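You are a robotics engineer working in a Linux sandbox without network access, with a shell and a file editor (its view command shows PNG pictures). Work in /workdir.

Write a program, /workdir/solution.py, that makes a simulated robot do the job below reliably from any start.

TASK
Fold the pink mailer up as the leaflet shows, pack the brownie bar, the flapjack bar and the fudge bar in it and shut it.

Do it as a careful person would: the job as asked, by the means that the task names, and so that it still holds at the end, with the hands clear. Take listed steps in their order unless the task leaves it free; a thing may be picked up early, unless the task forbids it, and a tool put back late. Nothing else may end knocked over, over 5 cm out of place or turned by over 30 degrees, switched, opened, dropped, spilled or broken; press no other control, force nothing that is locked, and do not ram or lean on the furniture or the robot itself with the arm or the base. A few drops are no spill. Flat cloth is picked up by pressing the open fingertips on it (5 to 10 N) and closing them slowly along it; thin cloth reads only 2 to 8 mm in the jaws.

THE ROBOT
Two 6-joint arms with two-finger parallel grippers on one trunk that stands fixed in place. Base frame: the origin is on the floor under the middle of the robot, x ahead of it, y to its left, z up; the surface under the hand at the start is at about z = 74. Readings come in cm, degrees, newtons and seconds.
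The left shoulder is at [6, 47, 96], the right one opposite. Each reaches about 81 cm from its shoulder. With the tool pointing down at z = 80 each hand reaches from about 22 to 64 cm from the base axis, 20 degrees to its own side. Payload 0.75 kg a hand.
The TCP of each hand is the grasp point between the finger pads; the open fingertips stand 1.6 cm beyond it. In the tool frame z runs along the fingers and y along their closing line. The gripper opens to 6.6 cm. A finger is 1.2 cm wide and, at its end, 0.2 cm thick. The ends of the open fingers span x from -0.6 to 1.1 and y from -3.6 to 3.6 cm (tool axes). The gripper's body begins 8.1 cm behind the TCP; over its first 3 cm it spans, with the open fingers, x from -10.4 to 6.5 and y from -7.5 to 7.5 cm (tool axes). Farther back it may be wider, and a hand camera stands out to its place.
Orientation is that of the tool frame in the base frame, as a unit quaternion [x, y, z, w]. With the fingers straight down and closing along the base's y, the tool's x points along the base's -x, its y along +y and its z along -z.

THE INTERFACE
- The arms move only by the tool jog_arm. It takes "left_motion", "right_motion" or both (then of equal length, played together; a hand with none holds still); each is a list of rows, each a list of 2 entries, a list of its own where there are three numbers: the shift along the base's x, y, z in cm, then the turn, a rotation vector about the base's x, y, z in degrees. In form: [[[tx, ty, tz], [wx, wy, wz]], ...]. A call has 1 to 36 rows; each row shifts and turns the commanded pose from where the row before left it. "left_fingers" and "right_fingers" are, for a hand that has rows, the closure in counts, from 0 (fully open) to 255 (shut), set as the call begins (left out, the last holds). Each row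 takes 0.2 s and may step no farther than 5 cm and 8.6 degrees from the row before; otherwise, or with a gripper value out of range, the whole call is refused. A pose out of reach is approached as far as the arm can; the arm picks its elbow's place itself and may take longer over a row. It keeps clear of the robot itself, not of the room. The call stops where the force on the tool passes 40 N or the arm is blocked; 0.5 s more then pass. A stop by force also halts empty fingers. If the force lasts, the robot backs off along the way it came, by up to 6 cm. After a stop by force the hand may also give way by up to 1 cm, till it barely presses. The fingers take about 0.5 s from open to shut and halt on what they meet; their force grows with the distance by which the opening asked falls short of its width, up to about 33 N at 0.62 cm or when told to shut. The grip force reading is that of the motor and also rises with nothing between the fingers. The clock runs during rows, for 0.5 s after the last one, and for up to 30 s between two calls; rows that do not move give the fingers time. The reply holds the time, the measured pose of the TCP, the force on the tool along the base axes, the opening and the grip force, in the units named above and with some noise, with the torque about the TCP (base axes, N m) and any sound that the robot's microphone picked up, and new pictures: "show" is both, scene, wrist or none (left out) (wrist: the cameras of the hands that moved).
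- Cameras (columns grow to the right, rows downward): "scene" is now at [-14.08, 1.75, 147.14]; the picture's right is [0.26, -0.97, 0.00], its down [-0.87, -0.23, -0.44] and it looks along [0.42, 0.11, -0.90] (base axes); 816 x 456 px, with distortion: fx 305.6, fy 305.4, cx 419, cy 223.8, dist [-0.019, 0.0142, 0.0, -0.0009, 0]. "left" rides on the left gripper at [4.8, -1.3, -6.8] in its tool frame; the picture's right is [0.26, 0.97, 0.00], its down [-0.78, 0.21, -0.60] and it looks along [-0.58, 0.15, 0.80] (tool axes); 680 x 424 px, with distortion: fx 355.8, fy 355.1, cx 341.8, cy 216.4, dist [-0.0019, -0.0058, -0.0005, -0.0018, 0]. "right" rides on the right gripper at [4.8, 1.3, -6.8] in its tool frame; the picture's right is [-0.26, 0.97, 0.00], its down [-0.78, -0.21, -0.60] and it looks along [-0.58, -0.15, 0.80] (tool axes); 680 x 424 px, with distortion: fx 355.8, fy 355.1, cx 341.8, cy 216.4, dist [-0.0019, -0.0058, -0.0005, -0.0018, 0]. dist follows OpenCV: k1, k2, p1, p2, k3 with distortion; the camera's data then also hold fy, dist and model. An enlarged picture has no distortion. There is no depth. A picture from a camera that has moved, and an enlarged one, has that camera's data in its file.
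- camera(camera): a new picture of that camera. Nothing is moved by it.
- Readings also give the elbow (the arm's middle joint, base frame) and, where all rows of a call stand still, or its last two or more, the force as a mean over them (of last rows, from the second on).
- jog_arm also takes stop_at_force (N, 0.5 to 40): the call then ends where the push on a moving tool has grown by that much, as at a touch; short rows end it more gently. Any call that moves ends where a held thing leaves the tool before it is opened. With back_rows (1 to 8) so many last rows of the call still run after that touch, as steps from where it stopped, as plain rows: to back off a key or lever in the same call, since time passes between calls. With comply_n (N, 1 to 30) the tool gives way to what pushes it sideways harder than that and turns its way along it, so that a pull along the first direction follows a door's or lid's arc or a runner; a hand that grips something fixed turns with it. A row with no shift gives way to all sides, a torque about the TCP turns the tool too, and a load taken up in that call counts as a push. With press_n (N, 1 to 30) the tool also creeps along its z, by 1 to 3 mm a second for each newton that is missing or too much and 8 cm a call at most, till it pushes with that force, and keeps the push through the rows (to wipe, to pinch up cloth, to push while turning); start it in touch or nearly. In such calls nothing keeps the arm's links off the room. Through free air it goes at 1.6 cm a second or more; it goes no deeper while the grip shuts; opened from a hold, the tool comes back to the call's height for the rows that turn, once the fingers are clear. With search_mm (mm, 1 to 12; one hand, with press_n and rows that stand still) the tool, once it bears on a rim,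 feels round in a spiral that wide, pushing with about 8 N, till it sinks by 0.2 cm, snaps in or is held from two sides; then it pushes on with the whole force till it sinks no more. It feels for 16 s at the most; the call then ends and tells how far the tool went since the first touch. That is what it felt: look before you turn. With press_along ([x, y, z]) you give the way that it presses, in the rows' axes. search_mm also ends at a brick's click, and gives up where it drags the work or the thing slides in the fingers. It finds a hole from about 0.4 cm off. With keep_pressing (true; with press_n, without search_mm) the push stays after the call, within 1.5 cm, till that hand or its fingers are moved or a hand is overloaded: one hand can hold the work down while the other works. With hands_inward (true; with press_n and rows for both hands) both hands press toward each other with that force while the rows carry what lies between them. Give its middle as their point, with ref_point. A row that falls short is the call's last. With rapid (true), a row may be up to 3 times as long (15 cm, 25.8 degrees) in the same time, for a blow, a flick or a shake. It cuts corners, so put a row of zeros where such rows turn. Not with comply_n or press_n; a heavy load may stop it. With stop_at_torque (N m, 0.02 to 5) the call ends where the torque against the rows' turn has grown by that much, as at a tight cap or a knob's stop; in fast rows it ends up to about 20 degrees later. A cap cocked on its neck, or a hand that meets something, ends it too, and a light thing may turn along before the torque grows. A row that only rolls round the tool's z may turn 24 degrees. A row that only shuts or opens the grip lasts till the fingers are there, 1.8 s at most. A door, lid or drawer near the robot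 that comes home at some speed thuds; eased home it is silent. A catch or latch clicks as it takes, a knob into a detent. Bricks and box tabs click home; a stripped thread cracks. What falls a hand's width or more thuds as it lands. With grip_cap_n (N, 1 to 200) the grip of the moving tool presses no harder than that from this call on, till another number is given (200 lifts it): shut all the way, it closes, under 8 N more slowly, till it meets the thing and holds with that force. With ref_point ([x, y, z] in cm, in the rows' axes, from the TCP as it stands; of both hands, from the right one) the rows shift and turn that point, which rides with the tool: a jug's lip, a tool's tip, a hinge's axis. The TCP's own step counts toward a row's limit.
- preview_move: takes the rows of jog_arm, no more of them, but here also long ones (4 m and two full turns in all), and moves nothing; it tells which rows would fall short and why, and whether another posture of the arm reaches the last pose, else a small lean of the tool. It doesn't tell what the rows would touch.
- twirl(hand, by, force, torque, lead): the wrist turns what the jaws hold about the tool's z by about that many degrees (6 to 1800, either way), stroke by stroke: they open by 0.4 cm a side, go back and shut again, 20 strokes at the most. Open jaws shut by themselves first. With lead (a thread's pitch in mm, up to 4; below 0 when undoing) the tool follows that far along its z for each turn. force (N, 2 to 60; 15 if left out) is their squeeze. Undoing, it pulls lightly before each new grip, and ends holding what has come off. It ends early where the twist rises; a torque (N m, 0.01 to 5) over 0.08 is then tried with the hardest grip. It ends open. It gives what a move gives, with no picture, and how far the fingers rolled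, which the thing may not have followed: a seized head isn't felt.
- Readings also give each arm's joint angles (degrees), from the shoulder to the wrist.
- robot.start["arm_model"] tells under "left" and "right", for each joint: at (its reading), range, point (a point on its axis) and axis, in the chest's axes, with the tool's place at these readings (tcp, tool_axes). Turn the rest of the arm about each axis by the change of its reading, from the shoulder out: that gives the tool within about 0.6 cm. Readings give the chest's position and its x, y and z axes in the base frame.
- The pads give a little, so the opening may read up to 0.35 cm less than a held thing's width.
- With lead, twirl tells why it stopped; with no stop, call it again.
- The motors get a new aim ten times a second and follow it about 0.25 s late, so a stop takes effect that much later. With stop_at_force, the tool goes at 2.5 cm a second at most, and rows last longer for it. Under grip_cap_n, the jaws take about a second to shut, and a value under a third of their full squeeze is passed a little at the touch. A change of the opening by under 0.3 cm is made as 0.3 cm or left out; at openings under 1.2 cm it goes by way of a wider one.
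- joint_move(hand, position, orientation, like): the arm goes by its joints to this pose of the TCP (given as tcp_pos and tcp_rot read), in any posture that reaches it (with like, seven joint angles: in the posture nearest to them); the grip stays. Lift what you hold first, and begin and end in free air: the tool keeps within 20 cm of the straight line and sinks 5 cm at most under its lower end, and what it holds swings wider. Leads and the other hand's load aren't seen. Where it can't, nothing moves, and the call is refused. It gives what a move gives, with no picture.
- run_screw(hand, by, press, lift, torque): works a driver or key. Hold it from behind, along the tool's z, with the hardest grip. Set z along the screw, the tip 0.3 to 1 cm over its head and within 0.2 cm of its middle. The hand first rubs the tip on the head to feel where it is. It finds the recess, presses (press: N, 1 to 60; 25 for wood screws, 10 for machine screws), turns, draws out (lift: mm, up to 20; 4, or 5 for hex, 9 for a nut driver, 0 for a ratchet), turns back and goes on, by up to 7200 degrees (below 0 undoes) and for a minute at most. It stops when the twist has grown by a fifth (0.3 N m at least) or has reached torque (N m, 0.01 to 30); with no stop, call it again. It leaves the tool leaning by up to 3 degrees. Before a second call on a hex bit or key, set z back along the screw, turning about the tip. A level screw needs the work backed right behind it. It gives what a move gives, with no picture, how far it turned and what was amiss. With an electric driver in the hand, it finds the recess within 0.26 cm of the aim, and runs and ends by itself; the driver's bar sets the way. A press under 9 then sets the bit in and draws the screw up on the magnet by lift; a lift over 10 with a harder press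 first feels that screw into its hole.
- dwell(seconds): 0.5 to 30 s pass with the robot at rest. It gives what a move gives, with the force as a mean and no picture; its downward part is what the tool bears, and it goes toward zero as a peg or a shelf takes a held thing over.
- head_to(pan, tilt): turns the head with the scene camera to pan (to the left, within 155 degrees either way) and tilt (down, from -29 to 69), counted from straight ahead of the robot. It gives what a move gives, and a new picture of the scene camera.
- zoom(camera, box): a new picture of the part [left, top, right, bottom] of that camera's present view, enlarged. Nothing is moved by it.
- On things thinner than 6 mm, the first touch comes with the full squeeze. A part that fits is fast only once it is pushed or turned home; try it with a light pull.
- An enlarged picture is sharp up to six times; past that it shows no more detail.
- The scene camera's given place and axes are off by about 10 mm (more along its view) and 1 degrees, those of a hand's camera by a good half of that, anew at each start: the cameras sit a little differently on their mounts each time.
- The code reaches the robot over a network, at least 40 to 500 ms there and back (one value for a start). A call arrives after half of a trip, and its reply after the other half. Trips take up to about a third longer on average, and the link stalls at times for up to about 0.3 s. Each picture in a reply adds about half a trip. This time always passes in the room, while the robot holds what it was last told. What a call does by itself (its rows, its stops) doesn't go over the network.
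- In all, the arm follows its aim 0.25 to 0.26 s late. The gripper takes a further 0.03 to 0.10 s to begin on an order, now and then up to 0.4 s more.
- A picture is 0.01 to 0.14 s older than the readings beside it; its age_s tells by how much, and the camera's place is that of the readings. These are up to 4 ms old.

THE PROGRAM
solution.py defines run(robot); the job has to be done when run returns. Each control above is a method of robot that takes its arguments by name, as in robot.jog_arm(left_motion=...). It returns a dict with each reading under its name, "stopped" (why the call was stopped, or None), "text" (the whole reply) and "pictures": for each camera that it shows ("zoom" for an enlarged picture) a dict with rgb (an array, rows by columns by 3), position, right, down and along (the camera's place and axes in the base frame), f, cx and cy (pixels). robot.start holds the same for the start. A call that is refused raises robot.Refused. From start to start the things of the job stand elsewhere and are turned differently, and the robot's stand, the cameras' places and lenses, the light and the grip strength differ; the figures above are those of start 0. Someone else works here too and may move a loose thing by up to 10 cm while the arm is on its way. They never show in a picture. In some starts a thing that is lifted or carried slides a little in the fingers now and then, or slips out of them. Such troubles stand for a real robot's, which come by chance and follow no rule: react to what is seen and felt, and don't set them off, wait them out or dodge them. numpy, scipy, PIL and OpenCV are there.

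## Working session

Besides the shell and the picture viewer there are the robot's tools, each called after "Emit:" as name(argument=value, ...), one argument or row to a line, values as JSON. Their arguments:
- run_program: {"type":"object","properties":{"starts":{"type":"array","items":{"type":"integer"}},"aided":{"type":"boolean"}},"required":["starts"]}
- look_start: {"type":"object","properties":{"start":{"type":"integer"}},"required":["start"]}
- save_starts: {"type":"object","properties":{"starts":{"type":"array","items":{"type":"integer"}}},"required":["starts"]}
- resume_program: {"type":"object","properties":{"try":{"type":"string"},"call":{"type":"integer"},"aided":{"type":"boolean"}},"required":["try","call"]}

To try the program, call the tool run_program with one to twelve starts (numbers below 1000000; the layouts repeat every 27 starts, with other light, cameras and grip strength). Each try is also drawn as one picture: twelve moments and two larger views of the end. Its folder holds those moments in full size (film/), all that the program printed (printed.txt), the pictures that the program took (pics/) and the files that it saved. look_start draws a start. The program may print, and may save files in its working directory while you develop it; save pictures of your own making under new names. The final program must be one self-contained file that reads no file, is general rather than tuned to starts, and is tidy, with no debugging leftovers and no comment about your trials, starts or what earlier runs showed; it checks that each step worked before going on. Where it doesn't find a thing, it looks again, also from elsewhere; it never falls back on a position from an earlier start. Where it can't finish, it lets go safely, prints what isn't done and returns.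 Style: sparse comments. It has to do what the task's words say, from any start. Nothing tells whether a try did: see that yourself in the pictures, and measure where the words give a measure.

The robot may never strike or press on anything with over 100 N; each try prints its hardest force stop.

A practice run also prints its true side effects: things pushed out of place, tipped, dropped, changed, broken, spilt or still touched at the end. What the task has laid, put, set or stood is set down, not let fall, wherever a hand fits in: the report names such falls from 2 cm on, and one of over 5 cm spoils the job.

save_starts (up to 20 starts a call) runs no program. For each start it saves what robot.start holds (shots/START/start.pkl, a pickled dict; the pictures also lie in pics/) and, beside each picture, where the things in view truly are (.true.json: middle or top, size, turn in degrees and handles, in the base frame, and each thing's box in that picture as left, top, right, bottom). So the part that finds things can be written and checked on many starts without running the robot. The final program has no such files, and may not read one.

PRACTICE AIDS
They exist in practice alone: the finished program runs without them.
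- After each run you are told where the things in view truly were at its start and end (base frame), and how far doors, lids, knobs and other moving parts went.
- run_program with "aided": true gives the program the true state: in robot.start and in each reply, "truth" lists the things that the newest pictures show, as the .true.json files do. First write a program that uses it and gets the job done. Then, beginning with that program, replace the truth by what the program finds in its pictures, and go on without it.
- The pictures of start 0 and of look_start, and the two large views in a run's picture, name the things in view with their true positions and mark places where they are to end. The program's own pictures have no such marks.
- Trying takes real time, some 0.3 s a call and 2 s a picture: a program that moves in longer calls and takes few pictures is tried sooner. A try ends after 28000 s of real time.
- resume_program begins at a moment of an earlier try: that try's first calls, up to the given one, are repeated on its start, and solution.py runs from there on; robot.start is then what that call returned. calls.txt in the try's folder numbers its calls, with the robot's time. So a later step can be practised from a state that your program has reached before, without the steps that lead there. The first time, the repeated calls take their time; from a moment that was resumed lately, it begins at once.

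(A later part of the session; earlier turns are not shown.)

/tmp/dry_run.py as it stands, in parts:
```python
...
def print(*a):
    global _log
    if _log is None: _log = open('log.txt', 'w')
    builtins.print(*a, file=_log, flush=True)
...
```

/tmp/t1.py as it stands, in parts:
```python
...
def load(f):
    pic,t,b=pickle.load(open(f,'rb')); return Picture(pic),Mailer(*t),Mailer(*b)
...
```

```bash
cd /workdir/dev; cat p6_walls.py debug.py; cat build.sh dry.sh ls.sh lg.sh
```

```text
# ---------------------------------------------------------------- the front and back walls

def carried(pose, before, after, name):
    """Where a pose gets to that rides on a panel while the mailer changes."""
    (R0, t0), (R1, t1) = before.frames()[name], after.frames()[name]
    return Pose(t1 + R1 @ R0.T @ (pose.at - t0), R1 @ R0.T @ pose.axes)


EAR_SWEEP = {
    'back': ((3.6, -1.8, 7.8, 42, 4.6), (4, 0, 7.6, 41, 4.6), (3.7, 1.7, 7.5, 38, 4.6), (3, 3, 7.7, 34, 4.6), (1.8, 3.8, 8.5, 30, 4.6),
             (0, 3.9, 9.6, 25, 4.6), (0, 3.8, 9.6, 25, 3.8), (-1.8, 3.5, 10.6, 21, 3.8), (-1.8, 0.25, 10.6, 21, 0.3),
             (-1.8, 6.0, 11, 21, OPEN), (-1.8, 7.0, 11.2, 21, OPEN), (-1.8, 6.0, 11.2, 21, OPEN)),
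    'front': ((3.6, -2.0, 7.8, 42, 4.6), (4, 0, 7.6, 42, 4.6), (3.7, 1.7, 7.5, 42, 4.6), (3, 3, 7.5, 42, 4.6), (1.8, 3.8, 7.6, 42, 4.6),
              (0, 3.9, 8.0, 42, 4.6), (0, 3.8, 8.0, 42, 3.8), (-2.0, 3.5, 8.6, 42, 3.8), (-2.0, 0.25, 8.6, 42, 0.3),
              (-2.0, 5.4, 10.5, 42, OPEN), (-2.0, 7.9, 11.3, 42, OPEN), (-2.0, 6.0, 11.3, 42, OPEN)),
}
# The outer finger's way at a side wall: Y, Z, the hand's lean and its opening.
SIDE_SCOOP = ((24.8, 2.5, 50), (23.5, 0.2, 50), (21.8, 0.2, 50), (21.2, 2.9, 52), (19.6, 5.6, 54), (16.5, 7.7, 55), (13.2, 8.3, 55),
              (10.9, 8.25, 55), (9.55, 7.95, 52))
SIDE_RAISE = ((17.5, 3.2, 64), (13, 3.3, 64), (9.55, 4.3, 60))
SIDE_CREASE = ((9.7, 7.2, 54), (9.25, 7.75, 50), (8.75, 7.4, 48), (8.4, 6.9, 46), (8.4, 6.4, 46))
SIDE_CLOSE = ((9.6, 4.2, 42, 4.6), (9.7, 4.0, 24, 4.6), (9.7, 3.5, 14, 3.8), (9.7, 2.8, 5, 2.6), (9.75, 2.2, 0, 1.6), (9.8, 1.8, 0, 0.9))


class Walls(Folder):

    def behind_back(self, angle, u, y, slant, tilt, width):
        """The left hand's lower finger behind the back wall, u from its crease, coming in from the side."""
        back = swung(EX, UP, angle - 90)
        point = vec(6.1, y, CARD / 2) + u * swung(EX, UP, angle) + 0.08 * back
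        return self.finger_at(point, ry(-angle) @ rz(-slant) @ leaning(0, 90 + tilt), back, width)

    def raise_back(self, target):
        left, right = self.arms.values()
        self.pry(left, 'left wing', (18.6, 14.35), EY, DOWN, 28, 5)
        hold = (0, -3), leaning(0, -35)

        def scoop():
            return [self.finger_at(vec(18.6, y, z), leaning(0, 55), EY) for y, z in ((16.5, 2.5), (15.2, 0.25), (13.3, 0.25), (11, 0.35))]

        def lift():
            return [self.behind_back(*stage, OPEN) for stage in ((3, 11.5, 10, 0, -33), (12, 9, 9.3, 5, -28), (20, 7.5, 8.6, 14, -22),
                                                                 (30, 5.8, 8.4, 26, -14))]

        closing = ((38, 5.0, 8.6, 30, -7, 4.4), (45, 4.9, 8.9, 30, -2, 2.2), (50, 4.9, 9.4, 30, 0, 1.0), (54, 4.9, 10.2, 30, 0, 0))

        def swing(grip, start, angles):
            # The pinched ear is tilted back so that the hand's body stays off the table.
            stages = [start.changed(start.way_to(target) * ramp(max(angles[:k + 1]), 58, 100),
                                    {'back': angle, 'left back ear': -28 * ramp(angle, 122, 148)}) for k, angle in enumerate(angles)]
            return [carried(grip, start, stage, 'left back ear').shifted(0.15 * UP) for stage in stages]

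        there, home = list(np.linspace(54, 151, 17)), list(np.linspace(145, 88, 10))
        plan = scoop() + lift() + swing(self.behind_back(*closing[-1]), self.mailer.changed(folds={'back': 54}), there)
        reply = self.approach({left: plan, right: [self.at((*hold[0], 2.5), hold[1])]}, {left: OPEN, right: 0})
        self.look(reply, 0.6, ['left wing'])
        self.press({right: hold}, 20)
        self.move({left: scoop()[1:] + lift()[:2]}, step=0.8, free=True)
        self.move({left: lift()[2:]}, step=1.0, free=True)
        for stage in closing:
            self.fold({'back': stage[0]})
            self.move({left: [self.behind_back(*stage)]}, step=1.0, widths={left: stage[-1]}, rest=1, free=stage[-1] > 0)
        poses = swing(left.pose, self.mailer, there + home)
        self.let_go(right)
        self.park(right)
        self.move({left: poses[:len(there)]}, step=1.2, free=True, rest=1)
        self.mailer = self.mailer.changed(self.mailer.way_to(target), {'back': 151})
        snap(self, (3, 0, 3))
        self.call('dwell', seconds=30)
        self.move({left: poses[len(there):]}, step=1.2, free=True)
        self.fold({'back': 90, 'right back ear': -10, 'left wing': 2})
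        self.move({left: [left.goal]}, widths={left: 3})
        self.withdraw(left, by=9)

    def raise_front(self, most=164):
        left, right = self.arms.values()
        self.pry(left, 'front', (-12.4, 4), -EX, leaning(0, 0, -90), 26, 5)
        holds = {right: ((2.6, -8.3), leaning(-5, -45))}

        def pose(angle, radius=5.0):
            point = vec(-6.1, 3, CARD / 2) + radius * swung(-EX, UP, angle) + 0.1 * swung(-EX, UP, angle - 90)
            return self.finger_at(point, leaning(-np.interp(angle, (20, 70), (25, 42)), 0, -90), -EX)

        def path():
            return [pose(18, 7.3), pose(2, 7), pose(2.3, 5.9), pose(12, 5.3)] + [pose(a) for a in np.linspace(25, most, 12)]

        self.look(self.approach({left: path()} | self.hovering(holds), {left: OPEN, right: 0}), 0.6, ['front', 'back'])
        self.press(holds, 20)
        self.move({left: path()[1:6]}, step=0.8)
        self.move({left: path()[6:]}, step=1.2, rest=1, free=True)
        self.fold({'front': 152})
        snap(self, (0, 0, 3))
        self.call('dwell', seconds=25)
        self.move({left: path()[:9:-1] + [pose(86, 6), pose(86, 10)]}, step=1.5)
        self.fold({'front': 94, 'left front ear': -30, 'right front ear': -30})
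        self.withdraw(left)
        self.let_go(right)

    def outer_spots(self, *arms):
        return {arm: ((0, 14 * arm.side), leaning(0, 30 * arm.side)) for arm in arms}

    def turn_ear(self, arm, holder, end):
        holds = self.outer_spots(holder)
        self.hem(arm, f'{arm.hand} {end} ear', EX if end == 'back' else -EX, EAR_SWEEP[end], holds)

    def square_wall(self, arm, end):
        """Turns the front or back wall upright by its ear."""
        path = [self.at((1.4 if end == 'back' else -1.6, 9.35 * arm.side, z), leaning(-33, 0)) for z in (7.5, 3.4)]
        self.approach({arm: path}, {arm: 3.5}, show=None)
        self.move({arm: path[1:]}, step=1.5, free=True)
        self.move({arm: path[1:]}, widths={arm: 0}, grip_cap_n=12, rest=7)
        upright = carried(arm.pose, self.mailer, self.mailer.changed(folds={end: 94}), f'{arm.hand} {end} ear')
        self.move({arm: [upright.shifted(np.zeros(3), -3 * UP)]}, step=0.5, rest=2)
        self.move({arm: [upright]}, widths={arm: 2.5}, grip_cap_n=200, rest=2)
        self.fold({end: 90})
        self.withdraw(arm, by=8)

    def roll_side(self, arm, holder):
        """Raises an outer wall, creases its top, and rolls the inner wall down between the jaws."""
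        s, outer, top, inner = arm.side, arm.hand + ' outer', arm.hand + ' top', arm.hand + ' inner'
        flat = self.mailer.folds[outer] < 20
        if flat:
            self.pry(arm, inner, (-1.5, 22.6 * s), s * EY, leaning(0, 0, 180), 29, 7.5)
        holds = {holder: ((-1.2, -5.0 * s), leaning(-8, -10 * s, -90 * s))}

        def pose(y, z, lean, width=OPEN, push=0):
            x, back = np.interp(lean, (15, 42), (-1.8, -3.3)), np.interp(lean, (15, 42), (-18, -8))
            return self.finger_at(vec(x, y * s, z), leaning(back, lean * s), s * EY, width, -push * UP)

        def poses(stages, *grip):
            return [pose(*stage, *grip) for stage in stages]

        rise, width = (SIDE_SCOOP, OPEN) if flat else (SIDE_RAISE, 4.6)
        retreat = ((8.6, 8, 46), (11, 11, 52), (18, 12, 58))
        plan = poses(rise + SIDE_CREASE + retreat, width) + poses(SIDE_RAISE, 4.6) + poses(SIDE_CLOSE)
        self.look(self.approach({arm: plan} | self.hovering(holds), {arm: width, holder: 0}, 6), 0.6, [inner] * flat)
        self.press(holds, 20)
        self.move({arm: poses(rise, width)}, step=0.9, free=True)
        self.fold({outer: 90, top: 20, inner: 20})
        self.move({arm: poses(SIDE_CREASE[flat:], width) + poses(SIDE_CREASE[-1:], width, 7)}, step=0.4)
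        snap(self, (0, 6 * s, 4))
        self.fold({outer: 45, top: 50, inner: 12})
        self.move({arm: poses(retreat, width)}, step=1.5, free=True)
        snap(self, (0, 6 * s, 4))
        self.move({arm: poses(SIDE_RAISE, 4.6)}, widths={arm: 4.6}, step=1.2, free=True)
        self.fold({outer: 90})
        snap(self, (0, 6 * s, 4))
        for width, stages in itertools.groupby(SIDE_CLOSE, lambda stage: stage[3]):
            if width == SIDE_CLOSE[-1][3]:
                self.let_go(holder, by=9)
                self.park(holder)
            self.move({arm: poses(stages)}, widths={arm: width}, step=0.8)
            self.fold({top: 90, inner: 90})
            snap(self, (0, 6 * s, 4))
        self.move({arm: [pose(9.75, 1.8, 0, 0.6)]}, widths={arm: 0}, rest=5, grip_cap_n=20)
        snap(self, (0, 6 * s, 4))
        self.move({arm: [pose(9.75, 1.2, 0, 0.6, 10)]}, step=0.2)
        snap(self, (0, 6 * s, 4))
        self.move({arm: [pose(10.25, 1.8, 0, 1.6)]}, widths={arm: 1.6}, grip_cap_n=200)
        snap(self, (0, 6 * s, 4))
        self.move({arm: [pose(12, 3, 0)]}, widths={arm: OPEN})
        snap(self, (0, 6 * s, 4))
        self.withdraw(arm, by=9)


# ======================= debugging =======================
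import builtins, pickle, os, time
np.set_printoptions(precision=2, suppress=True, linewidth=200)
_log = None
def print(*a):
    global _log
    if _log is None: _log = open('log.txt', 'w')
    builtins.print(*a, file=_log, flush=True)
SHORT={'front wall':'F','back wall':'B','lid':'Lid','tuck flap':'T','left front ear':'lfe','right front ear':'rfe','left back ear':'lbe','right back ear':'rbe','left outer wall':'lo','left wall top':'lt','left inner wall':'li','right outer wall':'ro','right wall top':'rt','right inner wall':'ri','left lid wing':'lw','right lid wing':'rw'}
LONG={'front wall':'front','back wall':'back','lid':'lid','tuck flap':'tuck'}
for _s in SIDE:
    LONG.update({f'{_s} front ear':f'{_s} front ear',f'{_s} back ear':f'{_s} back ear',f'{_s} outer wall':f'{_s} outer',f'{_s} wall top':f'{_s} top',f'{_s} inner wall':f'{_s} inner',f'{_s} lid wing':f'{_s} wing'})
DBG=dict(n=0,truth={},time=0,pic=0,quiet=False)
def truth_line(T):
    m=T.get('pink mailer')
    return (f"[{m['centre']} {wrap(m['yaw']+90):.0f} t{m['tilt']}] " if m else '')+' '.join(f"{v}={T['pink mailer '+k]['now']:.{int(abs(T['pink mailer '+k]['now'])<10)}f}" for k,v in SHORT.items() if 'pink mailer '+k in T and abs(T['pink mailer '+k]['now'])>=0.3)
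def true_mailer():
    T=DBG['truth']; m=T['pink mailer']
    return Mailer(*m['centre'][:2],wrap(m['yaw']+90),{v:T['pink mailer '+k]['now'] for k,v in LONG.items() if 'pink mailer '+k in T})
_call=Rig.call
def _dbg_call(self,name,**k):
    r=_call(self,name,**k); DBG['n']+=1; DBG['time']=r.get('time',DBG['time'])
    s=f"#{DBG['n']} t{DBG['time']:.0f} {name[:4]}"
    M=getattr(self,'mailer',None)
    for h,a in self.arms.items():
        if h+'_motion' in k or k.get('hand')==h:
            p=a.pose.at; e=p-a.goal.at
            if M: p=M.from_base(p); e=e@M.axes
            s+=f" | {h[0]} {p} e{e} F{(a.force@M.axes if M else a.force).round(0)} w{a.width:.2f}/{a.squeeze:.0f}"
    if r.get('stopped'): s+=' STOP '+r['stopped'][:90]
    for key in r:
        if 'out of reach' in key: s+=' !!'+key[:30]+str(r[key])[:80]
        if 'sound' in key or 'heard' in key: s+=f' {key}:{r[key]}'
    import re
    for m in re.findall(r'[^\n]*(?:lick|thud|crack|sound)[^\n]*',r.get('text','')): s+=' HEARD '+m[:100]
    if r.get('pictures') and r.get('truth'):
        T={t['name']:t for t in r['truth']}; DBG['truth'].update(T); s+='\n      ## '+truth_line(T)
    if r.get('stopped') or not DBG['quiet'] and name!='joint_move': print(s)
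    return r
Rig.call=_dbg_call
def checkpoint(rig,name):
    robot=rig.robot; rig.robot=None
    pickle.dump((rig,dict(DBG)),open(f'ck_{name}.pkl','wb')); rig.robot=robot
    print(f'=== checkpoint {name} at call',DBG['n'])
def restore(robot,path):
    rig,d=pickle.load(open(path,'rb')); DBG.update(d); rig.robot=robot
    for a in rig.arms.values(): a.__dict__.setdefault('push',np.zeros(3))
    return rig
import sys as _sys, types as _types
_m=_sys.modules['sol_dbg']=_types.ModuleType('sol_dbg')
for _k,_v in list(globals().items()):
    if isinstance(_v,type) and _v.__module__==__name__: _v.__module__='sol_dbg'; setattr(_m,_k,_v)
def draw(picture,lens,mailer,name):
    im=np.ascontiguousarray(picture.rgb).copy()
    for o in mailer.outlines().values():
        for a,b in zip(o,np.roll(o,-1,0)):
            P=a+(b-a)*np.linspace(0,1,12)[:,None]; P=P[lens.depth(P)>2]
            if len(P)>1: cv2.polylines(im,[np.round(lens.project(P)*8).astype(np.int32)],False,(0,255,0),1,cv2.LINE_AA,3)
    cv2.imwrite(f"{DBG['n']:03d}_{name}.png",im[...,::-1])
def snap(rig,centre=(0,0,3),w=70,name='z'):
    """scene zoom round a point of the mailer frame"""
    if 'scene' not in DBG: DBG['scene']=Lens.of(rig.call('camera',camera='scene')['pictures']['scene'])
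    c=DBG['scene'].project(rig.mailer.to_base(centre))[0]
    return rig.call('zoom',camera='scene',box=[int(c[0]-w),int(c[1]-w*.62),int(c[0]+w),int(c[1]+w*.62)])

# ---- clearance warnings for every motion, by the believed mailer
def _loft(secs,d):
    P=[]
    for a,b in zip(secs,secs[1:]):
        a,b=np.array(a,float),np.array(b,float)
        for t in np.linspace(0,1,int(abs(a[0]-b[0])/d)+2):
            z,x0,x1,y0,y1=a+(b-a)*t
            xs=np.linspace(x0,x1,int(abs(x1-x0)/d)+2); ys=np.linspace(y0,y1,int(abs(y1-y0)/d)+2)
            P+=[(x,y,z) for x in xs for y in (y0,y1)]+[(x,y,z) for y in ys for x in (x0,x1)]
    return np.array(P)
_F=_loft([(1.6,-.25,.75,0,.16),(-4,-2.2,2.45,.48,2.5),(-5.2,-2.7,2.8,.58,2.55),(-7.3,-2.5,2.5,.65,2.6)],1.0)
_B={'rail':_loft([(-7.3,-2.5,2,-7.5,7.5),(-10,-2.5,2,-7.5,7.5)],1.4),'d405':_loft([(-9,-10.4,-6,-2.1,2.1),(-13.5,-10.4,-2.5,-2.1,2.1)],1.4),
 'cam':_loft([(-7.5,3.5,6.5,-2.9,2.9),(-9.7,2,6.5,-2.9,2.9)],1.4),'body':_loft([(-10,-3,3,-3.5,3.5),(-23,-3,3,-3.5,3.5)],1.8)}
def _cloud(arm,q,w,fingers):
    p,R=arm.pose_at(q); parts=dict(_B)
    if fingers: parts['fing']=np.r_[_F+[0,w/2,0],_F*[1,-1,1]-[0,w/2,0]]
    C={k:(v-TIP)@R.T+p for k,v in parts.items()}
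    pts=forward(arm.hand,q+arm.errors[:6])[2]; d=unit(pts[4]-pts[2]); a=unit(np.cross(d,UP)); b=np.cross(d,a)
    C['fore']=np.array([pts[2]+d*t+3*(a*cosd(k)+b*sind(k)) for t in range(0,31,3) for k in range(0,360,45)])
    return C
def _pd(P,R,t,outline):
    q=(P-t)@R; q=q[np.abs(q[:,2])<2]
    if not len(q): return 9
    a=np.array(outline,float); b=np.roll(a,-1,0); ab=b-a
    u=np.clip(((q[:,None,:2]-a)*ab).sum(2)/(ab*ab).sum(1),0,1)
    d=np.linalg.norm(q[:,None,:2]-(a+u[...,None]*ab),axis=2).min(1)
    cr=((a[:,1]>q[:,None,1])!=(b[:,1]>q[:,None,1]))&(q[:,None,0]<ab[:,0]*(q[:,None,1]-a[:,1])/(ab[:,1]+1e-12)+a[:,0])
    d[cr.sum(1)%2==1]=0
    return np.hypot(d,q[:,2]).min()
def check_motion(rig,arm,Q,fingers,lim=1.0):
    from scipy.spatial import cKDTree
    other=[a for a in rig.arms.values() if a is not arm][0]
    tree=cKDTree(np.concatenate(list(_cloud(other,other.wanted,other.width,True).values())))
    fr={n:f for n,f in rig.mailer.frames().items() if f[0][2,2]<0.9999}; out={}
    for q in Q:
        for k,P in _cloud(arm,q,arm.width,fingers).items():
            d={'table':P[:,2].min()-TABLE,'plate':np.hypot(np.maximum(P[:,0]-17.3,0),np.maximum(P[:,2]-83.3,0)).min()-1,'other':tree.query(P,distance_upper_bound=4)[0].min()-1.5}
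            d.update({n:_pd(P,*f,PANELS[n][3]) for n,f in fr.items()})
            for n,v in d.items(): out[k,n]=min(out.get((k,n),9),v)
    s=' '.join(f"{a}/{b.replace('right ','r.').replace('left ','l.')}={v:.1f}" for (a,b),v in sorted(out.items(),key=lambda kv:kv[1]) if v<lim)
    Q=np.array(Q)
    if np.abs(Q[:,[3,5]]).max()>171 or Q[:,4].max()>123 or Q[:,4].min()<-102: s+=f' LIMIT {Q[:,3:].min(0).round()} {Q[:,3:].max(0).round()}'
    if Q[:,1].max()>66: s+=f' Q2={Q[:,1].max():.0f}'
    if not fingers and np.abs(Q[:,4]).min()<12: s+=' SINGULAR'
    import inspect
    if s: print('   near',arm.hand[0],'jump' if fingers else 'rows','<'.join(f.function for f in inspect.stack(0)[2:5] if f.function not in('run','steps','<module>')),f"B{rig.mailer.folds['back']:.0f}",s[:110])
_jump=Rig.jump
def _dbg_jump(self,arm,joints):
    if DBG.get('check'): check_motion(self,arm,[arm.wanted+(joints-arm.wanted)*t for t in np.linspace(0,1,int(np.abs(joints-arm.wanted).max()/3)+2)],True)
    _jump(self,arm,joints)
Rig.jump=_dbg_jump
_row=Arm.row
def _dbg_row(self,pose):
    r=_row(self,pose); self.__dict__.setdefault('trace',[]).append(self.wanted); return r
Arm.row=_dbg_row
_move=Rig.move
def _dbg_move(self,paths,*a,**k):
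    for arm in paths: arm.trace=[]
    r=_move(self,paths,*a,**k)
    if DBG.get('check'):
        for arm in paths: check_motion(self,arm,arm.trace[::2]+arm.trace[-1:],False,DBG.get("lim",0.6))
    return r
Rig.move=_dbg_move
class Dry:
    Refused=KeyError
    """a robot that does just what it is told, for checking paths offline"""
    def __init__(s,rig): s.rig=rig; s.w={h:6.6 for h in SIDE}; s.q={h:a.wanted for h,a in rig.arms.items()}
    def reply(s):
        r=dict(stopped=None,pictures={},text='')
        for h,q in s.q.items():
            p,R=forward(h,q)[:2]
            r.update({h+'_tcp_pos':p,h+'_tcp_rot':Rotation.from_matrix(R).as_quat(),h+'_joint angles':np.insert(q,2,0),h+'_grip_width':s.w[h],h+'_grip_force':5,h+'_contact_force':[0,0,0],h+'_torque':[0,0,0]})
        return r
    def joint_move(s,hand,like,**k): s.q[hand]=np.delete(like,2); return s.reply()
    def jog_arm(s,**k):
        for h,a in s.rig.arms.items():
            if h+'_motion' in k: s.q[h]=a.wanted
            if h+'_fingers' in k: s.w[h]=6.6*(1-k[h+'_fingers']/255)
        return s.reply()
    def __getattr__(s,n): return lambda **k: s.reply()
def dry(cls,mailer):
    global print,snap
    print=builtins.print; snap=lambda *a,**k:None
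    class S: start=pickle.load(open('/workdir/shots/26/start.pkl','rb'))
    g=cls(S); g.mailer=mailer; DBG.update(check=True,quiet=True)
    for a in g.arms.values(): a.wanted=np.r_[PARK,0,80,0]; a.learn_lag=lambda:None
    g.robot=Dry(g); g.survey=lambda *a,**k:[g.park(x) for x in g.arms.values()]; g.look=lambda r,m=0,folds=():g.fold({n:g.mailer.folds[n]+4*(g.mailer.folds[n]<8) for n in folds})
    return g

def survey(g,offset=(-0.6,-0.3,0.1)):
    """debug stand-in for the estimator: takes the truth, and saves the picture with it"""
    for a in g.arms.values(): g.park(a)
    if isinstance(g.robot,Dry): return
    g.call('camera',camera='scene')
    r=snap(g,(2,0,8),125); m=true_mailer()
    pickle.dump((r['pictures']['zoom'],(m.x,m.y,m.yaw,m.folds),(g.mailer.x,g.mailer.y,g.mailer.yaw,g.mailer.folds)),open(f"sv_{DBG['n']:03d}.pkl",'wb'))
    g.mailer=m.changed(offset)

def report(g,picture,spans,good,bad):
    m=g.mailer; t=true_mailer() if 'pink mailer' in DBG['truth'] else m; sh={v:SHORT[k] for k,v in LONG.items()}
    print('   survey',vec(m.x,m.y,m.yaw),'off',t.way_to(m),(int(good),int(bad)),' '.join(f"{sh[k]}:{m.folds[k]:.0f}" for k in spans))
    pickle.dump((picture.rgb,vars(picture.lens),(t.x,t.y,t.yaw,t.folds),(m.x,m.y,m.yaw,m.folds)),open(f"sw_{DBG['n']:03d}.pkl",'wb'))
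#!/bin/bash
cd /workdir; cat dev/p[0-9]_*.py > dev/sol.py
if [ -n "$1" ]; then cat dev/sol.py dev/debug.py "$@" > solution.py; else cp dev/sol.py solution.py; fi
#!/bin/bash
# dev/dry.sh 'python code using dry(...)': runs solution.py's classes offline
cd /workdir; dev/build.sh /tmp/e.py; (cat solution.py; echo; echo "checkpoint=lambda g,n:builtins.print('==',n)"; echo "$1") > /tmp/dry_run.py; cd /tmp; python3 /tmp/dry_run.py
#!/bin/bash
/workdir/dev/lg.sh ${1:-60} "$2" '##|STOP|!!|===|near|look|survey|scene|sound|heard|HEARD|Trouble'
#!/bin/bash
# compact log of the last run (or of the run matching $2): last $1 lines; $3 = grep filter
d=$(ls -d /workdir/runs/*${2}* | tail -1); echo $d
python3 - "$d" "${1:-40}" "${3:-.}" <<'P'
import sys,re
t=open(sys.argv[1]+'/log.txt').read()
t=re.sub(r'\n +## ',' ## ',t); t=re.sub(r' +',' ',t); t=t.replace('[ ','[').replace(' ]',']').replace('jog_ | ','').replace(', 74.1]',']').replace('np.float64','')
t=re.sub(r'#\d+ t\d+ came.*\n','',t); t=re.sub(r' t\d+ ',' ',t); t=t.replace('. ',' ').replace('.]',']')
t=re.sub(r' \w+=-?[0-2]\.\d\b','',t); t=re.sub(r' arm \[[^\]]*\]','',t); t=t.replace(' {}','').replace(' t0]',']')
L=[l for l in t.split('\n') if l and 'near l rows' not in l and 'near r rows' not in l and re.search(sys.argv[3],l)]
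if sys.argv[3]!='.': L=[re.sub(r' [lr] \[.*##',' ##',l) if '##' in l and 'STOP' not in l and '!!' not in l else l for l in L]
print('\n'.join(l[:200] for l in L[-int(sys.argv[2]):]))
P
```

```bash
cd /workdir/dev; cat p2_vision.py
```

```text
# ---------------------------------------------------------------- pictures

class Lens:
    """A camera's place (its axes are right, down and along) and its projection."""

    def __init__(self, position, axes, focal, centre, dist):
        self.position, self.axes, self.focal, self.centre, self.dist = position, axes, focal, centre, dist

    @staticmethod
    def of(pic):
        axes = Rotation.from_matrix(np.c_[pic['right'], pic['down'], pic['along']]).as_matrix()
        dist = pic.get('dist')
        return Lens(vec(*pic['position']), axes, vec(pic['f'], pic.get('fy') or pic['f']),
                    vec(pic['cx'], pic['cy']), np.zeros(5) if dist is None else vec(*dist))

    def placed(self, position, axes):
        return Lens(position, axes, self.focal, self.centre, self.dist)

    def nudged(self, x):
        return self.placed(self.position + x[:3], turn(x[3:6]) @ self.axes)

    def depth(self, points):
        return (points - self.position) @ self.axes[:, 2]

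    def project(self, points):
        p = (np.atleast_2d(points) - self.position) @ self.axes
        x, y = np.clip(p[:, :2] / np.maximum(p[:, 2:], 0.5), -50, 50).T
        k1, k2, p1, p2, k3 = self.dist
        r2 = np.minimum(x * x + y * y, 3.0)
        gain = 1 + r2 * (k1 + r2 * (k2 + r2 * k3))
        bent = np.c_[x * gain + 2 * p1 * x * y + p2 * (r2 + 2 * x * x), y * gain + p1 * (r2 + 2 * y * y) + 2 * p2 * x * y]
        return bent * self.focal + self.centre

    def on_level(self, pixels, z):
        """Where the rays through these pixels meet the height z."""
        K = np.array([[self.focal[0], 0, self.centre[0]], [0, self.focal[1], self.centre[1]], [0, 0, 1]])
        xy = cv2.undistortPoints(np.asarray(pixels, float).reshape(-1, 1, 2), K, self.dist).reshape(-1, 2)
        rays = np.c_[xy, np.ones(len(xy))] @ self.axes.T
        return self.position + rays * ((z - self.position[2]) / np.minimum(rays[:, 2:], -1e-3))


def ramp(v, low, high):
    return np.clip((v - low) / (high - low), 0, 1)


class Picture:
    """A picture with maps of what looks like pink card, like wood and like the black robot."""

    def __init__(self, pic):
        self.rgb = np.asarray(pic['rgb'])
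        self.lens = Lens.of(pic)
        self.size = vec(*self.rgb.shape[1::-1])
        smooth = cv2.GaussianBlur(self.rgb.astype(np.float32), (0, 0), 0.9)
        log = np.log(smooth + 8)
        self.red, self.blue = log[..., 0] - log[..., 1], log[..., 2] - log[..., 1]
        self.bright = smooth.max(2)
        self.pink = ramp(self.blue, -0.3, -0.14) * ramp(self.red, 0.08, 0.15) * ramp(self.bright, 55, 85)
        self.wood = ramp(-self.blue, 0.16, 0.26) * ramp(self.bright, 45, 70)

    def inside(self, pixels, margin=3):
        return ((pixels > margin) & (pixels < self.size - 1 - margin)).all(-1)


def sample(image, pixels):
    return map_coordinates(image, [pixels[..., 1], pixels[..., 0]], order=1, mode='nearest')


def fill(shape, lens, polygons):
    mask = np.zeros(shape, np.uint8)
    for polygon in polygons:
        if lens.depth(polygon).min() > 1:
            cv2.fillPoly(mask, [np.round(lens.project(polygon) * 8).astype(np.int32)], 255, shift=3)
    return mask


def open_rim(picture, lens, mailer):
    """The rim points that should show against the table: their indices, pixels, normals and pixels to the cm."""
    points, outward = mailer.rim(lens.position)
    along = np.roll(points, -1, 0) - points
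    along = np.where(np.abs((outward * np.roll(outward, -1, 0)).sum(1, keepdims=True)) > 0.9999,
                     along, points - np.roll(points, 1, 0))
    pixels = lens.project(points)
    tangent = lens.project(points + 0.05 * along) - pixels
    normal = np.c_[-tangent[:, 1], tangent[:, 0]] / (np.linalg.norm(tangent, axis=1, keepdims=True) + 1e-9)
    normal *= np.sign((normal * (lens.project(points + 0.05 * outward) - pixels)).sum(1, keepdims=True))
    mask = fill(picture.pink.shape, lens, mailer.outlines().values())
    scale = lens.focal[0] / np.maximum(lens.depth(points), 1)
    clear = (0.3 * scale).clip(3, 12)[:, None]
    free = (sample(mask, pixels + normal * clear) == 0) & (sample(mask, pixels + normal * 2 * clear) == 0)
    index = np.flatnonzero(free & picture.inside(pixels) & (lens.depth(points) > 3))
    return index, pixels[index], normal[index], scale[index]


def find_rim(picture, lens, mailer, reach):
    """Finds the mailer's silhouette within reach (cm) of where it is expected.

    Returns the indices of the rim points that were found, their pixels, and normals as long as one over the tolerance.
    """
    index, pixels, normal, scale = open_rim(picture, lens, mailer)
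    if not len(index):
        return index, pixels, normal
    reach = (reach * scale).clip(3, 140)[:, None]
    steps = np.arange(-int(reach.max()) - 10, reach.max() + 10.1, 0.5)
    line = pixels[:, None] + steps[:, None] * normal[:, None]
    pink = uniform_filter1d(sample(picture.pink, line), 5, axis=1)
    wood = uniform_filter1d(sample(picture.wood, line) * picture.inside(line, 1), 7, axis=1)
    score = (np.roll(pink, 4, 1) - np.roll(pink, -4, 1)) * np.roll(pink, 8, 1) * np.maximum(
        np.roll(wood, -8, 1), np.roll(wood, -14, 1))
    score *= (np.abs(steps) <= reach)
    best = (score * (1 - 0.4 * np.abs(steps) / reach)).argmax(1)
    rows = np.arange(len(index))
    window = np.clip(best[:, None] + np.arange(-5, 6), 0, len(steps) - 1)
    weight = score[rows[:, None], window].clip(0) ** 2 + 1e-9
    offset = (weight * steps[window]).sum(1, keepdims=True) / weight.sum(1, keepdims=True)
    good = score[rows, best] > 0.45
    return index[good], (pixels + offset * normal)[good], (normal / np.maximum(reach / 4, 1))[good]


def agreement(picture, lens, mailer, within=0.25):
    """How many rim points show where they are expected, and how many plainly do not."""
    _, pixels, normal, scale = open_rim(picture, lens, mailer)
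    step = normal * np.maximum(within * scale, 3)[:, None]
    seen = picture.inside(pixels + step) & picture.inside(pixels - step)
    (pink_in, wood_in), (pink_out, wood_out) = ((sample(picture.pink, p) > 0.5, sample(picture.wood, p) > 0.5)
                                                for p in (pixels - step, pixels + step))
    return vec((seen & pink_in & wood_out).sum(), (seen & (wood_in & wood_out | pink_in & pink_out)).sum())


def fit_rims(pictures, model, x, prior, reaches):
    """Fits x so that the mailer's silhouette matches in all pictures.

    model(x) gives a (lens, mailer) for each picture and prior(x) further residuals. Returns x
    and the counts of the rim points that agree and that do not.
    """
    for reach in reaches:
        found = [find_rim(picture, lens, mailer, reach) for picture, (lens, mailer) in zip(pictures, model(x))]

        def residuals(x):
            miss = np.concatenate([((lens.project(mailer.rim(lens.position)[0][index]) - pixels) * normal).sum(1)
                                   for (lens, mailer), (index, pixels, normal) in zip(model(x), found)])
            return np.r_[np.sign(miss) * np.sqrt(np.log1p(miss * miss)), prior(x)]

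        x = least_squares(residuals, x, max_nfev=12, xtol=1e-4, ftol=1e-4).x
    return x, sum(agreement(picture, *view) for picture, view in zip(pictures, model(x)))


def place_mailer(picture, mailer, reaches):
    x, counts = fit_rims([picture], lambda x: [(picture.lens, mailer.changed(x))], np.zeros(3), lambda x: x / 3, reaches)
    return mailer.changed(x), counts


def search_mailer(picture, lens, mailer, yaws):
    """Searches the whole table for the place where the mailer, folded as it is, covers most pink and least wood."""
    cell, corner, shape = 0.5, vec(-10, -70), (200, 280)
    grid = np.dstack([*(np.indices(shape) * cell + corner[:, None, None]), np.full(shape, TABLE)])
    pixels = lens.project(grid.reshape(-1, 3)).reshape(*shape, 2)
    evidence = ((sample(picture.pink, pixels) - sample(picture.wood, pixels)) * picture.inside(pixels)).astype(np.float32)
    best = -np.inf, mailer
    for yaw in yaws:
        shadow = np.zeros((181, 181), np.uint8)
        for outline in Mailer(mailer.x, mailer.y, yaw, mailer.folds).outlines().values():
            rays = outline - lens.position
            cast = (lens.position + rays * (TABLE - lens.position[2]) / rays[:, 2:])[:, :2]
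            cv2.fillPoly(shadow, [np.round(((cast - vec(mailer.x, mailer.y)) / cell + 90)[:, ::-1] * 8).astype(np.int32)], 1, shift=3)
        score = cv2.filter2D(evidence, -1, shadow / np.float32(shadow.sum()), borderType=cv2.BORDER_CONSTANT)
        if score.max() > best[0]:
            best = score.max(), Mailer(*(corner + cell * vec(*np.unravel_index(score.argmax(), shape))), yaw, mailer.folds)
    return best


class Likeness:
    """Tells how well a mailer matches a picture: by the pink that it covers and by the lines along its cut edges."""

    def __init__(self, picture, blur):
        self.picture, self.lens = picture, picture.lens
        self.evidence = picture.pink - picture.wood
        image = cv2.GaussianBlur(np.log(picture.rgb.astype(np.float32) + 20), (0, 0), 0.7)
        gx, gy = (cv2.Sobel(image, -1, *d) / 8 for d in ((1, 0), (0, 1)))
        xx, xy, yy = (cv2.GaussianBlur(g.mean(2), (0, 0), 1.0) for g in (gx * gx, gx * gy, gy * gy))
        contrast = np.hypot(xx - yy, 2 * xy) + 1e-9
        white = cv2.dilate(ramp(cv2.morphologyEx(image[..., 1], cv2.MORPH_TOPHAT, np.ones((7, 7))), 0.06, 0.16), np.ones((3, 3)))
        strength = ramp(np.sqrt(contrast), 0.012, 0.04) * (cv2.erode(picture.bright, np.ones((9, 9))) > 45) * (0.6 + 2 * white) / contrast
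        self.lines = [cv2.GaussianBlur(g * strength, (0, 0), blur) * np.hypot(1, blur / 1.7) for g in (xx - yy, 2 * xy)]

    def __call__(self, mailer):
        points, along = mailer.cuts(self.lens.position)
        pixels = self.lens.project(points)
        dx, dy = (self.lens.project(points + 0.7 * along) - pixels).T
        length = np.hypot(dx, dy) + 1e-9
        line = ((dy * dy - dx * dx) * sample(self.lines[0], pixels) - 2 * dx * dy * sample(self.lines[1], pixels)) / length ** 2
        covered = fill(self.evidence.shape, self.lens, mailer.outlines().values())
        return cv2.mean(self.evidence, covered)[0] * cv2.countNonZero(covered) + 4 * (
            (line.clip(0) - 0.25) * length * self.picture.inside(pixels)).sum()


def match_folds(picture, mailer, spans):
    """Searches the mailer's place close by, and each fold within its span of angles, for the best likeness."""
    def best(candidates):
        return max(candidates, key=likeness)

    for blur, reach, wide in ((4, 1.6, True), (2, 0.6, True), (0.8, 0.2, False)):
        likeness = Likeness(picture, blur)
        for way in np.diag([1, 1, 4]):
            mailer = best(mailer.changed(way * d) for d in np.linspace(-reach, reach, 9))
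        for name, (low, high) in spans.items():
            angles = np.arange(low, high + 1, 1.5 * blur) if wide else np.clip(mailer.folds[name] + np.arange(-4, 4.1, 0.8), low, high)
            mailer = best(mailer.changed(folds={name: angle}) for angle in [mailer.folds[name], *angles])
    return mailer


def finger_outline():
    """Points on the silhouette of the open fingers as a hand's camera sees it, with tangents."""
    points, tangents = [], []
    for s in (1, -1):
        corners = np.array([(1.47, 1.63, -1.9), (0.75, 0.16, 1.6), (0.75, 0, 1.6), (-0.25, 0, 1.6), (-1.46, 0.32, -1.9)])
        corners[:, 1] = s * (corners[:, 1] + OPEN / 2)
        for a, b, n in zip(corners, corners[1:], (10, 2, 8, 10)):
            points += [a + (b - a) * (k + 0.5) / n for k in range(n)]
            tangents += [s * (b - a)] * n
    return np.array(points), np.array(tangents)


def fit_mount(picture, lens):
    """Corrects a hand camera's place in its tool frame by where the open fingers show."""
    points, tangents = finger_outline()

    def expected(lens):
        pixels = lens.project(points)
        t = lens.project(points + 0.01 * tangents) - pixels
        return pixels, np.c_[-t[:, 1], t[:, 0]] / np.linalg.norm(t, axis=1, keepdims=True)

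    blurred = cv2.GaussianBlur(np.log(picture.bright + 25), (0, 0), 3)
    normal = expected(lens)[1]
    shifts = np.array(list(itertools.product(np.arange(-1.8, 1.9, 0.2), repeat=3)))
    pixels = lens.project((points - shifts[:, None]).reshape(-1, 3)).reshape(len(shifts), -1, 2)
    contrast = (sample(blurred, pixels + 7 * normal) - sample(blurred, pixels - 7 * normal)).mean(1)
    x = np.r_[shifts[contrast.argmax()], 0, 0, 0]
    for reach in (16, 10, 6, 4):
        pixels, normal = expected(lens.nudged(x))
        steps = np.arange(-reach, reach + 0.1, 0.25)
        slope = np.gradient(sample(picture.bright, pixels[:, None] + steps[:, None] * normal[:, None]), axis=1)
        slope = uniform_filter1d(slope, 5, axis=1)
        edge, seen = pixels + steps[slope.argmax(1), None] * normal, slope.max(1) > 1.2

        def residuals(x):
            return np.r_[((lens.nudged(x).project(points) - edge) * normal).sum(1)[seen] / 0.5, x[:3] / 0.5, x[3:] / 0.4]

        result = least_squares(residuals, x, loss='soft_l1', f_scale=2)
        x = result.x
    return lens.nudged(x), int((np.abs(result.fun[:-6]) < 3).sum())
```

```bash
cd /workdir; dev/lg.sh 32 054; python3 - <<'P'
import json
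d=json.load(open('/workdir/shots/26/pics/000_scene.true.json'))
for t in (d if isinstance(d,list) else d.get('things',d)):
    if 'mailer ' not in t['name'] or 'inside' in t['name']: print(t)
P
```

```text
/workdir/runs/054_start26
#264 l [-3.3 7.54 10.42] e[-0 0.07 -0.19] F[-8 7 3] w6.58/0
#265 l [-2.96 6.11 8.92] e[0.34 0.06 0.09] F[-1 1 8] w6.53/0
#266 zoom ## [[41.3, 0.5] 0] F=89 B=87 lfe=93 rfe=91 lbe=91 rbe=90 lo=90 lt=87 li=21
#267 l [-3.35 16.1 15.06] e[-0.05 -0.11 0.19] F[7 -5 -4] w6.58/0
#268 zoom ## [[41.3, 0.5] 0] F=89 B=87 rfe=91 rbe=90 lt=45 li=13
#269 l [-3.37 8.63 5.99] e[-0.07 0.27 -0.37] F[-3 4 -6] w4.59/1
#270 zoom ## [[41.3, 0.5] 0] F=89 B=87 lfe=91 rfe=91 lbe=91 rbe=90 lo=87 lt=51 li=14
#271 l [-2.53 7.37 5.13] e[-0.23 -0.15 0.16] F[-8 8 2] w4.57/0
#272 zoom ## [[41.3, 0.5] 0] F=89 B=87 lfe=91 rfe=91 lbe=91 rbe=90 lo=90 lt=80 li=20
#273 l [-1.9 7.67 4.4] e[-0.1 -0.11 0.42] F[-7 9 4] w3.79/0
#274 zoom ## [[41.3, 0.5] 0] F=89 B=87 lfe=92 rfe=91 lbe=91 rbe=90 lo=89 lt=97 li=24
#275 l [-1.77 8.17 3.38] e[0.03 -0.15 0.46] F[-6 8 4] w2.62/0
#276 zoom ## [[41.3, 0.4] 0] F=89 B=87 lfe=91 rfe=91 lbe=90 rbe=90 lo=89 lt=101 li=48
#277 l [-1.69 8.51 3.16] e[0.11 -0.36 0.96] F[-2 2 1] w1.56/27 STOP stopped in row 2 (left hand): the held thing left the tool; the commanded pose is now the 
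 near l jump move<_dbg_move<roll_side B89 fing/l.inner=0.0 fing/l.outer=0.0 fing/l.top=0.1 fing/l.front rail/other=0.5
#279 l [-1.75 8.71 2.69] e[0.05 -0.16 0.49] F[-4 6 3] w1.65/0
#280 zoom ## [[41.5, 0.4] -1] F=88 B=86 lfe=90 rfe=91 lbe=90 rbe=90 lo=89 lt=81 li=89
#281 r [-4.3 -5.03 13.56] e[1.16 1.54 2.19] F[8 11 -2] w0.00/23
#283 l [-1.7 9.12 2.11] e[0.1 -0.15 0.31] F[1 -3 3] w0.90/0
#284 zoom ## [[41.5, 0.5] -1] F=88 B=86 lfe=90 rfe=90 lbe=90 rbe=90 lo=90 lt=84 li=95
#285 l [-1.71 9.2 2.1] e[0.09 -0.17 0.3] F[5 -8 1] w0.56/20
#286 zoom ## [[41.5, 0.6] -1] F=88 B=86 lfe=90 rfe=90 lbe=90 rbe=90 lo=90 lt=85 li=95
#287 l [-1.7 9.15 2.03] e[0.1 -0.22 0.83] F[-4 1 21] w0.56/20 heard:click, click HEARD heard: click, click
#288 zoom ## [[41.6, 0.6] 0] F=88 B=86 lfe=90 rfe=90 lbe=90 rbe=90 lo=90 lt=88 li=93
#289 l [-2.09 9.63 1.54] e[-0.29 0.26 -0.26] F[1 -2 -6] w1.56/1
#290 zoom ## [[41.4, 0.7] 0] F=88 B=87 lfe=90 rfe=90 lbe=90 rbe=90 lo=90 lt=88 li=92
#291 l [-2.08 8.51 3.05] e[-0.28 -0.11 0.05] F[-0 2 -6] w6.60/0
#292 zoom ## [[41.4, 0.7] 0] F=88 B=87 lfe=90 rfe=90 lbe=90 rbe=90 lo=90 lt=88 li=92
#293 l [-5.06 8.43 11.51] e[-0.47 -0.19 -0.05] F[2 -4 -4] w6.60/0
#295 zoom ## [[41.4, 0.7] 0] lfe=90 rfe=90 rbe=90 lo=90 lt=88
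 survey [40.75 0.85 -0.7] off [-0.65 0.15 -0.7] (212, 8) B:88 F:87 lbe:100 lfe:94 rbe:89 rfe:91 lo:91 lt:90 li:90
=== checkpoint g at call 295
{'name': 'pink mailer', 'centre': [31.5, -3.0, 74.1], 'size': [19.1, 12.2, 0.2], 'yaw': -87.0, 'tilt': 0, 'foot_top_z': [74.0, 74.2], 'box': [415, 193, 497, 242]}
{'name': 'brownie bar', 'centre': [32.6, 32.6, 74.9], 'size': [10.0, 4.5, 1.8], 'yaw': 144.0, 'tilt': 0, 'foot_top_z': [74.0, 75.8], 'box': [290, 177, 335, 215]}
{'name': 'pink mailer inside', 'top': [31.9, -2.9, 74.2], 'size': [15.2, 9.6], 'yaw': -87.0}
{'name': 'flapjack bar', 'centre': [30.5, -34.2, 74.8], 'size': [10.5, 4.0, 1.7], 'yaw': 31.0, 'tilt': 0, 'foot_top_z': [74.0, 75.7], 'box': [569, 211, 611, 256]}
{'name': 'fudge bar', 'centre': [51.3, -31.8, 74.8], 'size': [8.5, 3.5, 1.7], 'yaw': 109.0, 'tilt': 0, 'foot_top_z': [74.0, 75.7], 'box': [554, 154, 591, 173]}
```

```bash
cd /workdir; cat > /tmp/a.py <<'P'
import json,cv2,numpy as np,glob
rows=[]
for n in ('brownie bar','flapjack bar','fudge bar'):
    row=[]
    for s in range(27):
        for cam in ('scene',):
            d=json.load(open(f'shots/{s}/pics/000_{cam}.true.json')); d=d if isinstance(d,list) else d['things']
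            t=[t for t in d if t['name']==n]
            im=cv2.imread(f'shots/{s}/pics/000_{cam}.png')
            if t and 'box' in t[0]:
                l,tp,r,b=t[0]['box']; cx,cy=(l+r)//2,(tp+b)//2
                c=cv2.copyMakeBorder(im,40,40,40,40,cv2.BORDER_CONSTANT)[cy+5:cy+75,cx+5:cx+75]
                row.append(cv2.resize(c,None,fx=1.6,fy=1.6,interpolation=cv2.INTER_CUBIC))
            else: row.append(np.zeros((112,112,3),np.uint8))
    row.append(np.zeros((112,112,3),np.uint8))
    rows+= [np.hstack(row[:14]),np.hstack(row[14:])]
cv2.imwrite('/tmp/m.png',np.vstack(rows))
for s in range(27):
    out=[]
    T={}
    for cam in ('scene','left','right'):
        d=json.load(open(f'shots/{s}/pics/000_{cam}.true.json')); d=d if isinstance(d,list) else d['things']
        T.update({t['name']:t for t in d})
    m=T['pink mailer']
    print(s,m['centre'][:2],round((m['yaw']+270)%360-180),'|',*[(n[:2],T[n]['centre'],round(T[n]['yaw']%180)) if n in T else None for n in ('brownie bar','flapjack bar','fudge bar')],[(k[:7],v.get('centre',v.get('top'))[:2]) for k,v in T.items() if 'bar' not in k and 'mailer' not in k])
P
python3 /tmp/a.py | tr -d "'," 
```

```text
0 [25.7 6.2] -17 | (br [39.5 37.4 74.9] 27) (fl [33.6 -37.9 74.8] 20) (fu [40.1 -24.9 74.8] 76) []
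1 [34.3 -11.7] -22 | (br [39.5 32.1 74.9] 153) (fl [47.2 -37.2 75.0] 50) (fu [58.1 -20.1 75.0] 151) []
2 [29.2 -6.9] 22 | (br [45.2 19.4 74.9] 19) (fl [35.4 -36.8 74.8] 104) (fu [52.0 -30.3 74.8] 87) []
3 [36.8 16.3] 34 | (br [31.9 46.1 74.9] 117) (fl [50.1 -15.9 74.8] 162) (fu [43.4 -27.1 74.8] 85) []
4 [25.2 0.2] -5 | (br [33.1 34.6 74.9] 55) (fl [35.8 -26.6 74.8] 179) (fu [47.6 -18.9 75.0] 137) []
5 [31.8 -8.1] -25 | (br [26.3 37.7 74.9] 118) (fl [29.7 -34.9 74.8] 12) (fu [46.3 -32.6 74.8] 177) []
6 [31.2 -0.8] 4 | (br [56.0 23.0 74.9] 112) (fl [53.2 -33.4 74.8] 135) (fu [59.8 -19.0 74.8] 11) []
7 [33.8 2.4] -4 | (br [50.7 26.0 74.9] 96) (fl [54.9 -37.2 74.8] 18) (fu [46.4 -27.8 74.8] 9) []
8 [29.8 2.3] 11 | (br [38.6 27.3 74.9] 161) (fl [41.4 -35.1 74.8] 124) (fu [54.3 -29.8 74.8] 83) []
9 [31.4 3.8] 15 | (br [32.2 31.6 74.9] 130) (fl [35.5 -30.1 74.8] 137) (fu [57.6 -27.2 74.8] 104) []
10 [26.4 -2.3] -37 | (br [39.7 29.3 74.9] 136) (fl [40.9 -33.9 74.8] 25) (fu [52.1 -22.7 75.0] 171) []
11 [36.3 -4.7] -21 | (br [36.4 24.6 74.9] 120) (fl [29.1 -39.4 74.8] 60) (fu [48.6 -40.4 74.8] 114) []
12 [27.5 1.3] -3 | (br [35.1 45.7 74.9] 27) (fl [27.0 -39.9 74.8] 85) (fu [33.5 -23.6 74.8] 15) []
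13 [28.7 -1.1] 20 | (br [37.5 31.0 74.9] 131) (fl [36.9 -34.5 74.8] 42) (fu [48.4 -26.7 74.8] 156) []
14 [28.9 7.9] 25 | (br [42.4 36.8 74.9] 113) (fl [62.9 -17.4 74.8] 74) (fu [45.5 -16.8 74.8] 137) []
15 [32.6 3.0] 39 | (br [51.0 45.6 74.9] 58) (fl [28.1 -21.7 74.8] 17) (fu [53.0 -24.1 74.8] 138) []
16 [32.0 8.6] -22 | (br [44.8 34.6 74.9] 21) (fl [46.6 -20.8 74.8] 78) (fu [57.2 -24.1 74.8] 69) []
17 [27.2 -13.8] -23 | (br [42.0 21.6 74.9] 102) (fl [54.1 -42.4 74.8] 173) (fu [60.4 -26.1 74.8] 145) []
18 [31.1 -3.2] 32 | (br [34.8 39.9 74.9] 71) (fl [23.6 -31.4 74.8] 69) (fu [40.8 -41.4 74.8] 51) []
19 [30.0 3.8] 7 | (br [39.4 37.9 74.9] 80) (fl [40.5 -20.6 75.0] 111) (fu [53.7 -21.9 74.8] 111) []
20 [30.0 -2.4] -28 | (br [31.0 36.0 74.9] 160) (fl [59.7 -36.7 74.8] 45) (fu [45.4 -31.5 74.8] 16) []
21 [32.4 3.3] 29 | (br [44.3 33.4 74.9] 172) (fl [26.4 -38.1 74.8] 157) (fu [50.9 -30.5 74.8] 0) []
22 [34.3 -6.2] -23 | (br [41.7 41.4 74.9] 73) (fl [48.6 -22.2 75.0] 106) (fu [54.8 -33.7 74.8] 142) []
23 [28.8 3.7] 19 | (br [48.0 34.9 74.9] 63) (fl [36.5 -31.2 74.8] 15) (fu [59.4 -33.4 74.8] 93) []
24 [31.9 10.7] 1 | (br [52.4 31.0 74.9] 164) (fl [30.3 -30.9 74.8] 49) (fu [53.6 -15.0 74.8] 139) []
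25 [27.3 -6.3] -10 | (br [37.2 28.0 74.9] 142) (fl [34.8 -40.2 74.8] 36) (fu [51.7 -24.6 74.8] 36) []
26 [31.5 -3.0] 3 | (br [32.6 32.6 74.9] 144) (fl [30.5 -34.2 74.8] 31) (fu [51.3 -31.8 74.8] 109) []
```

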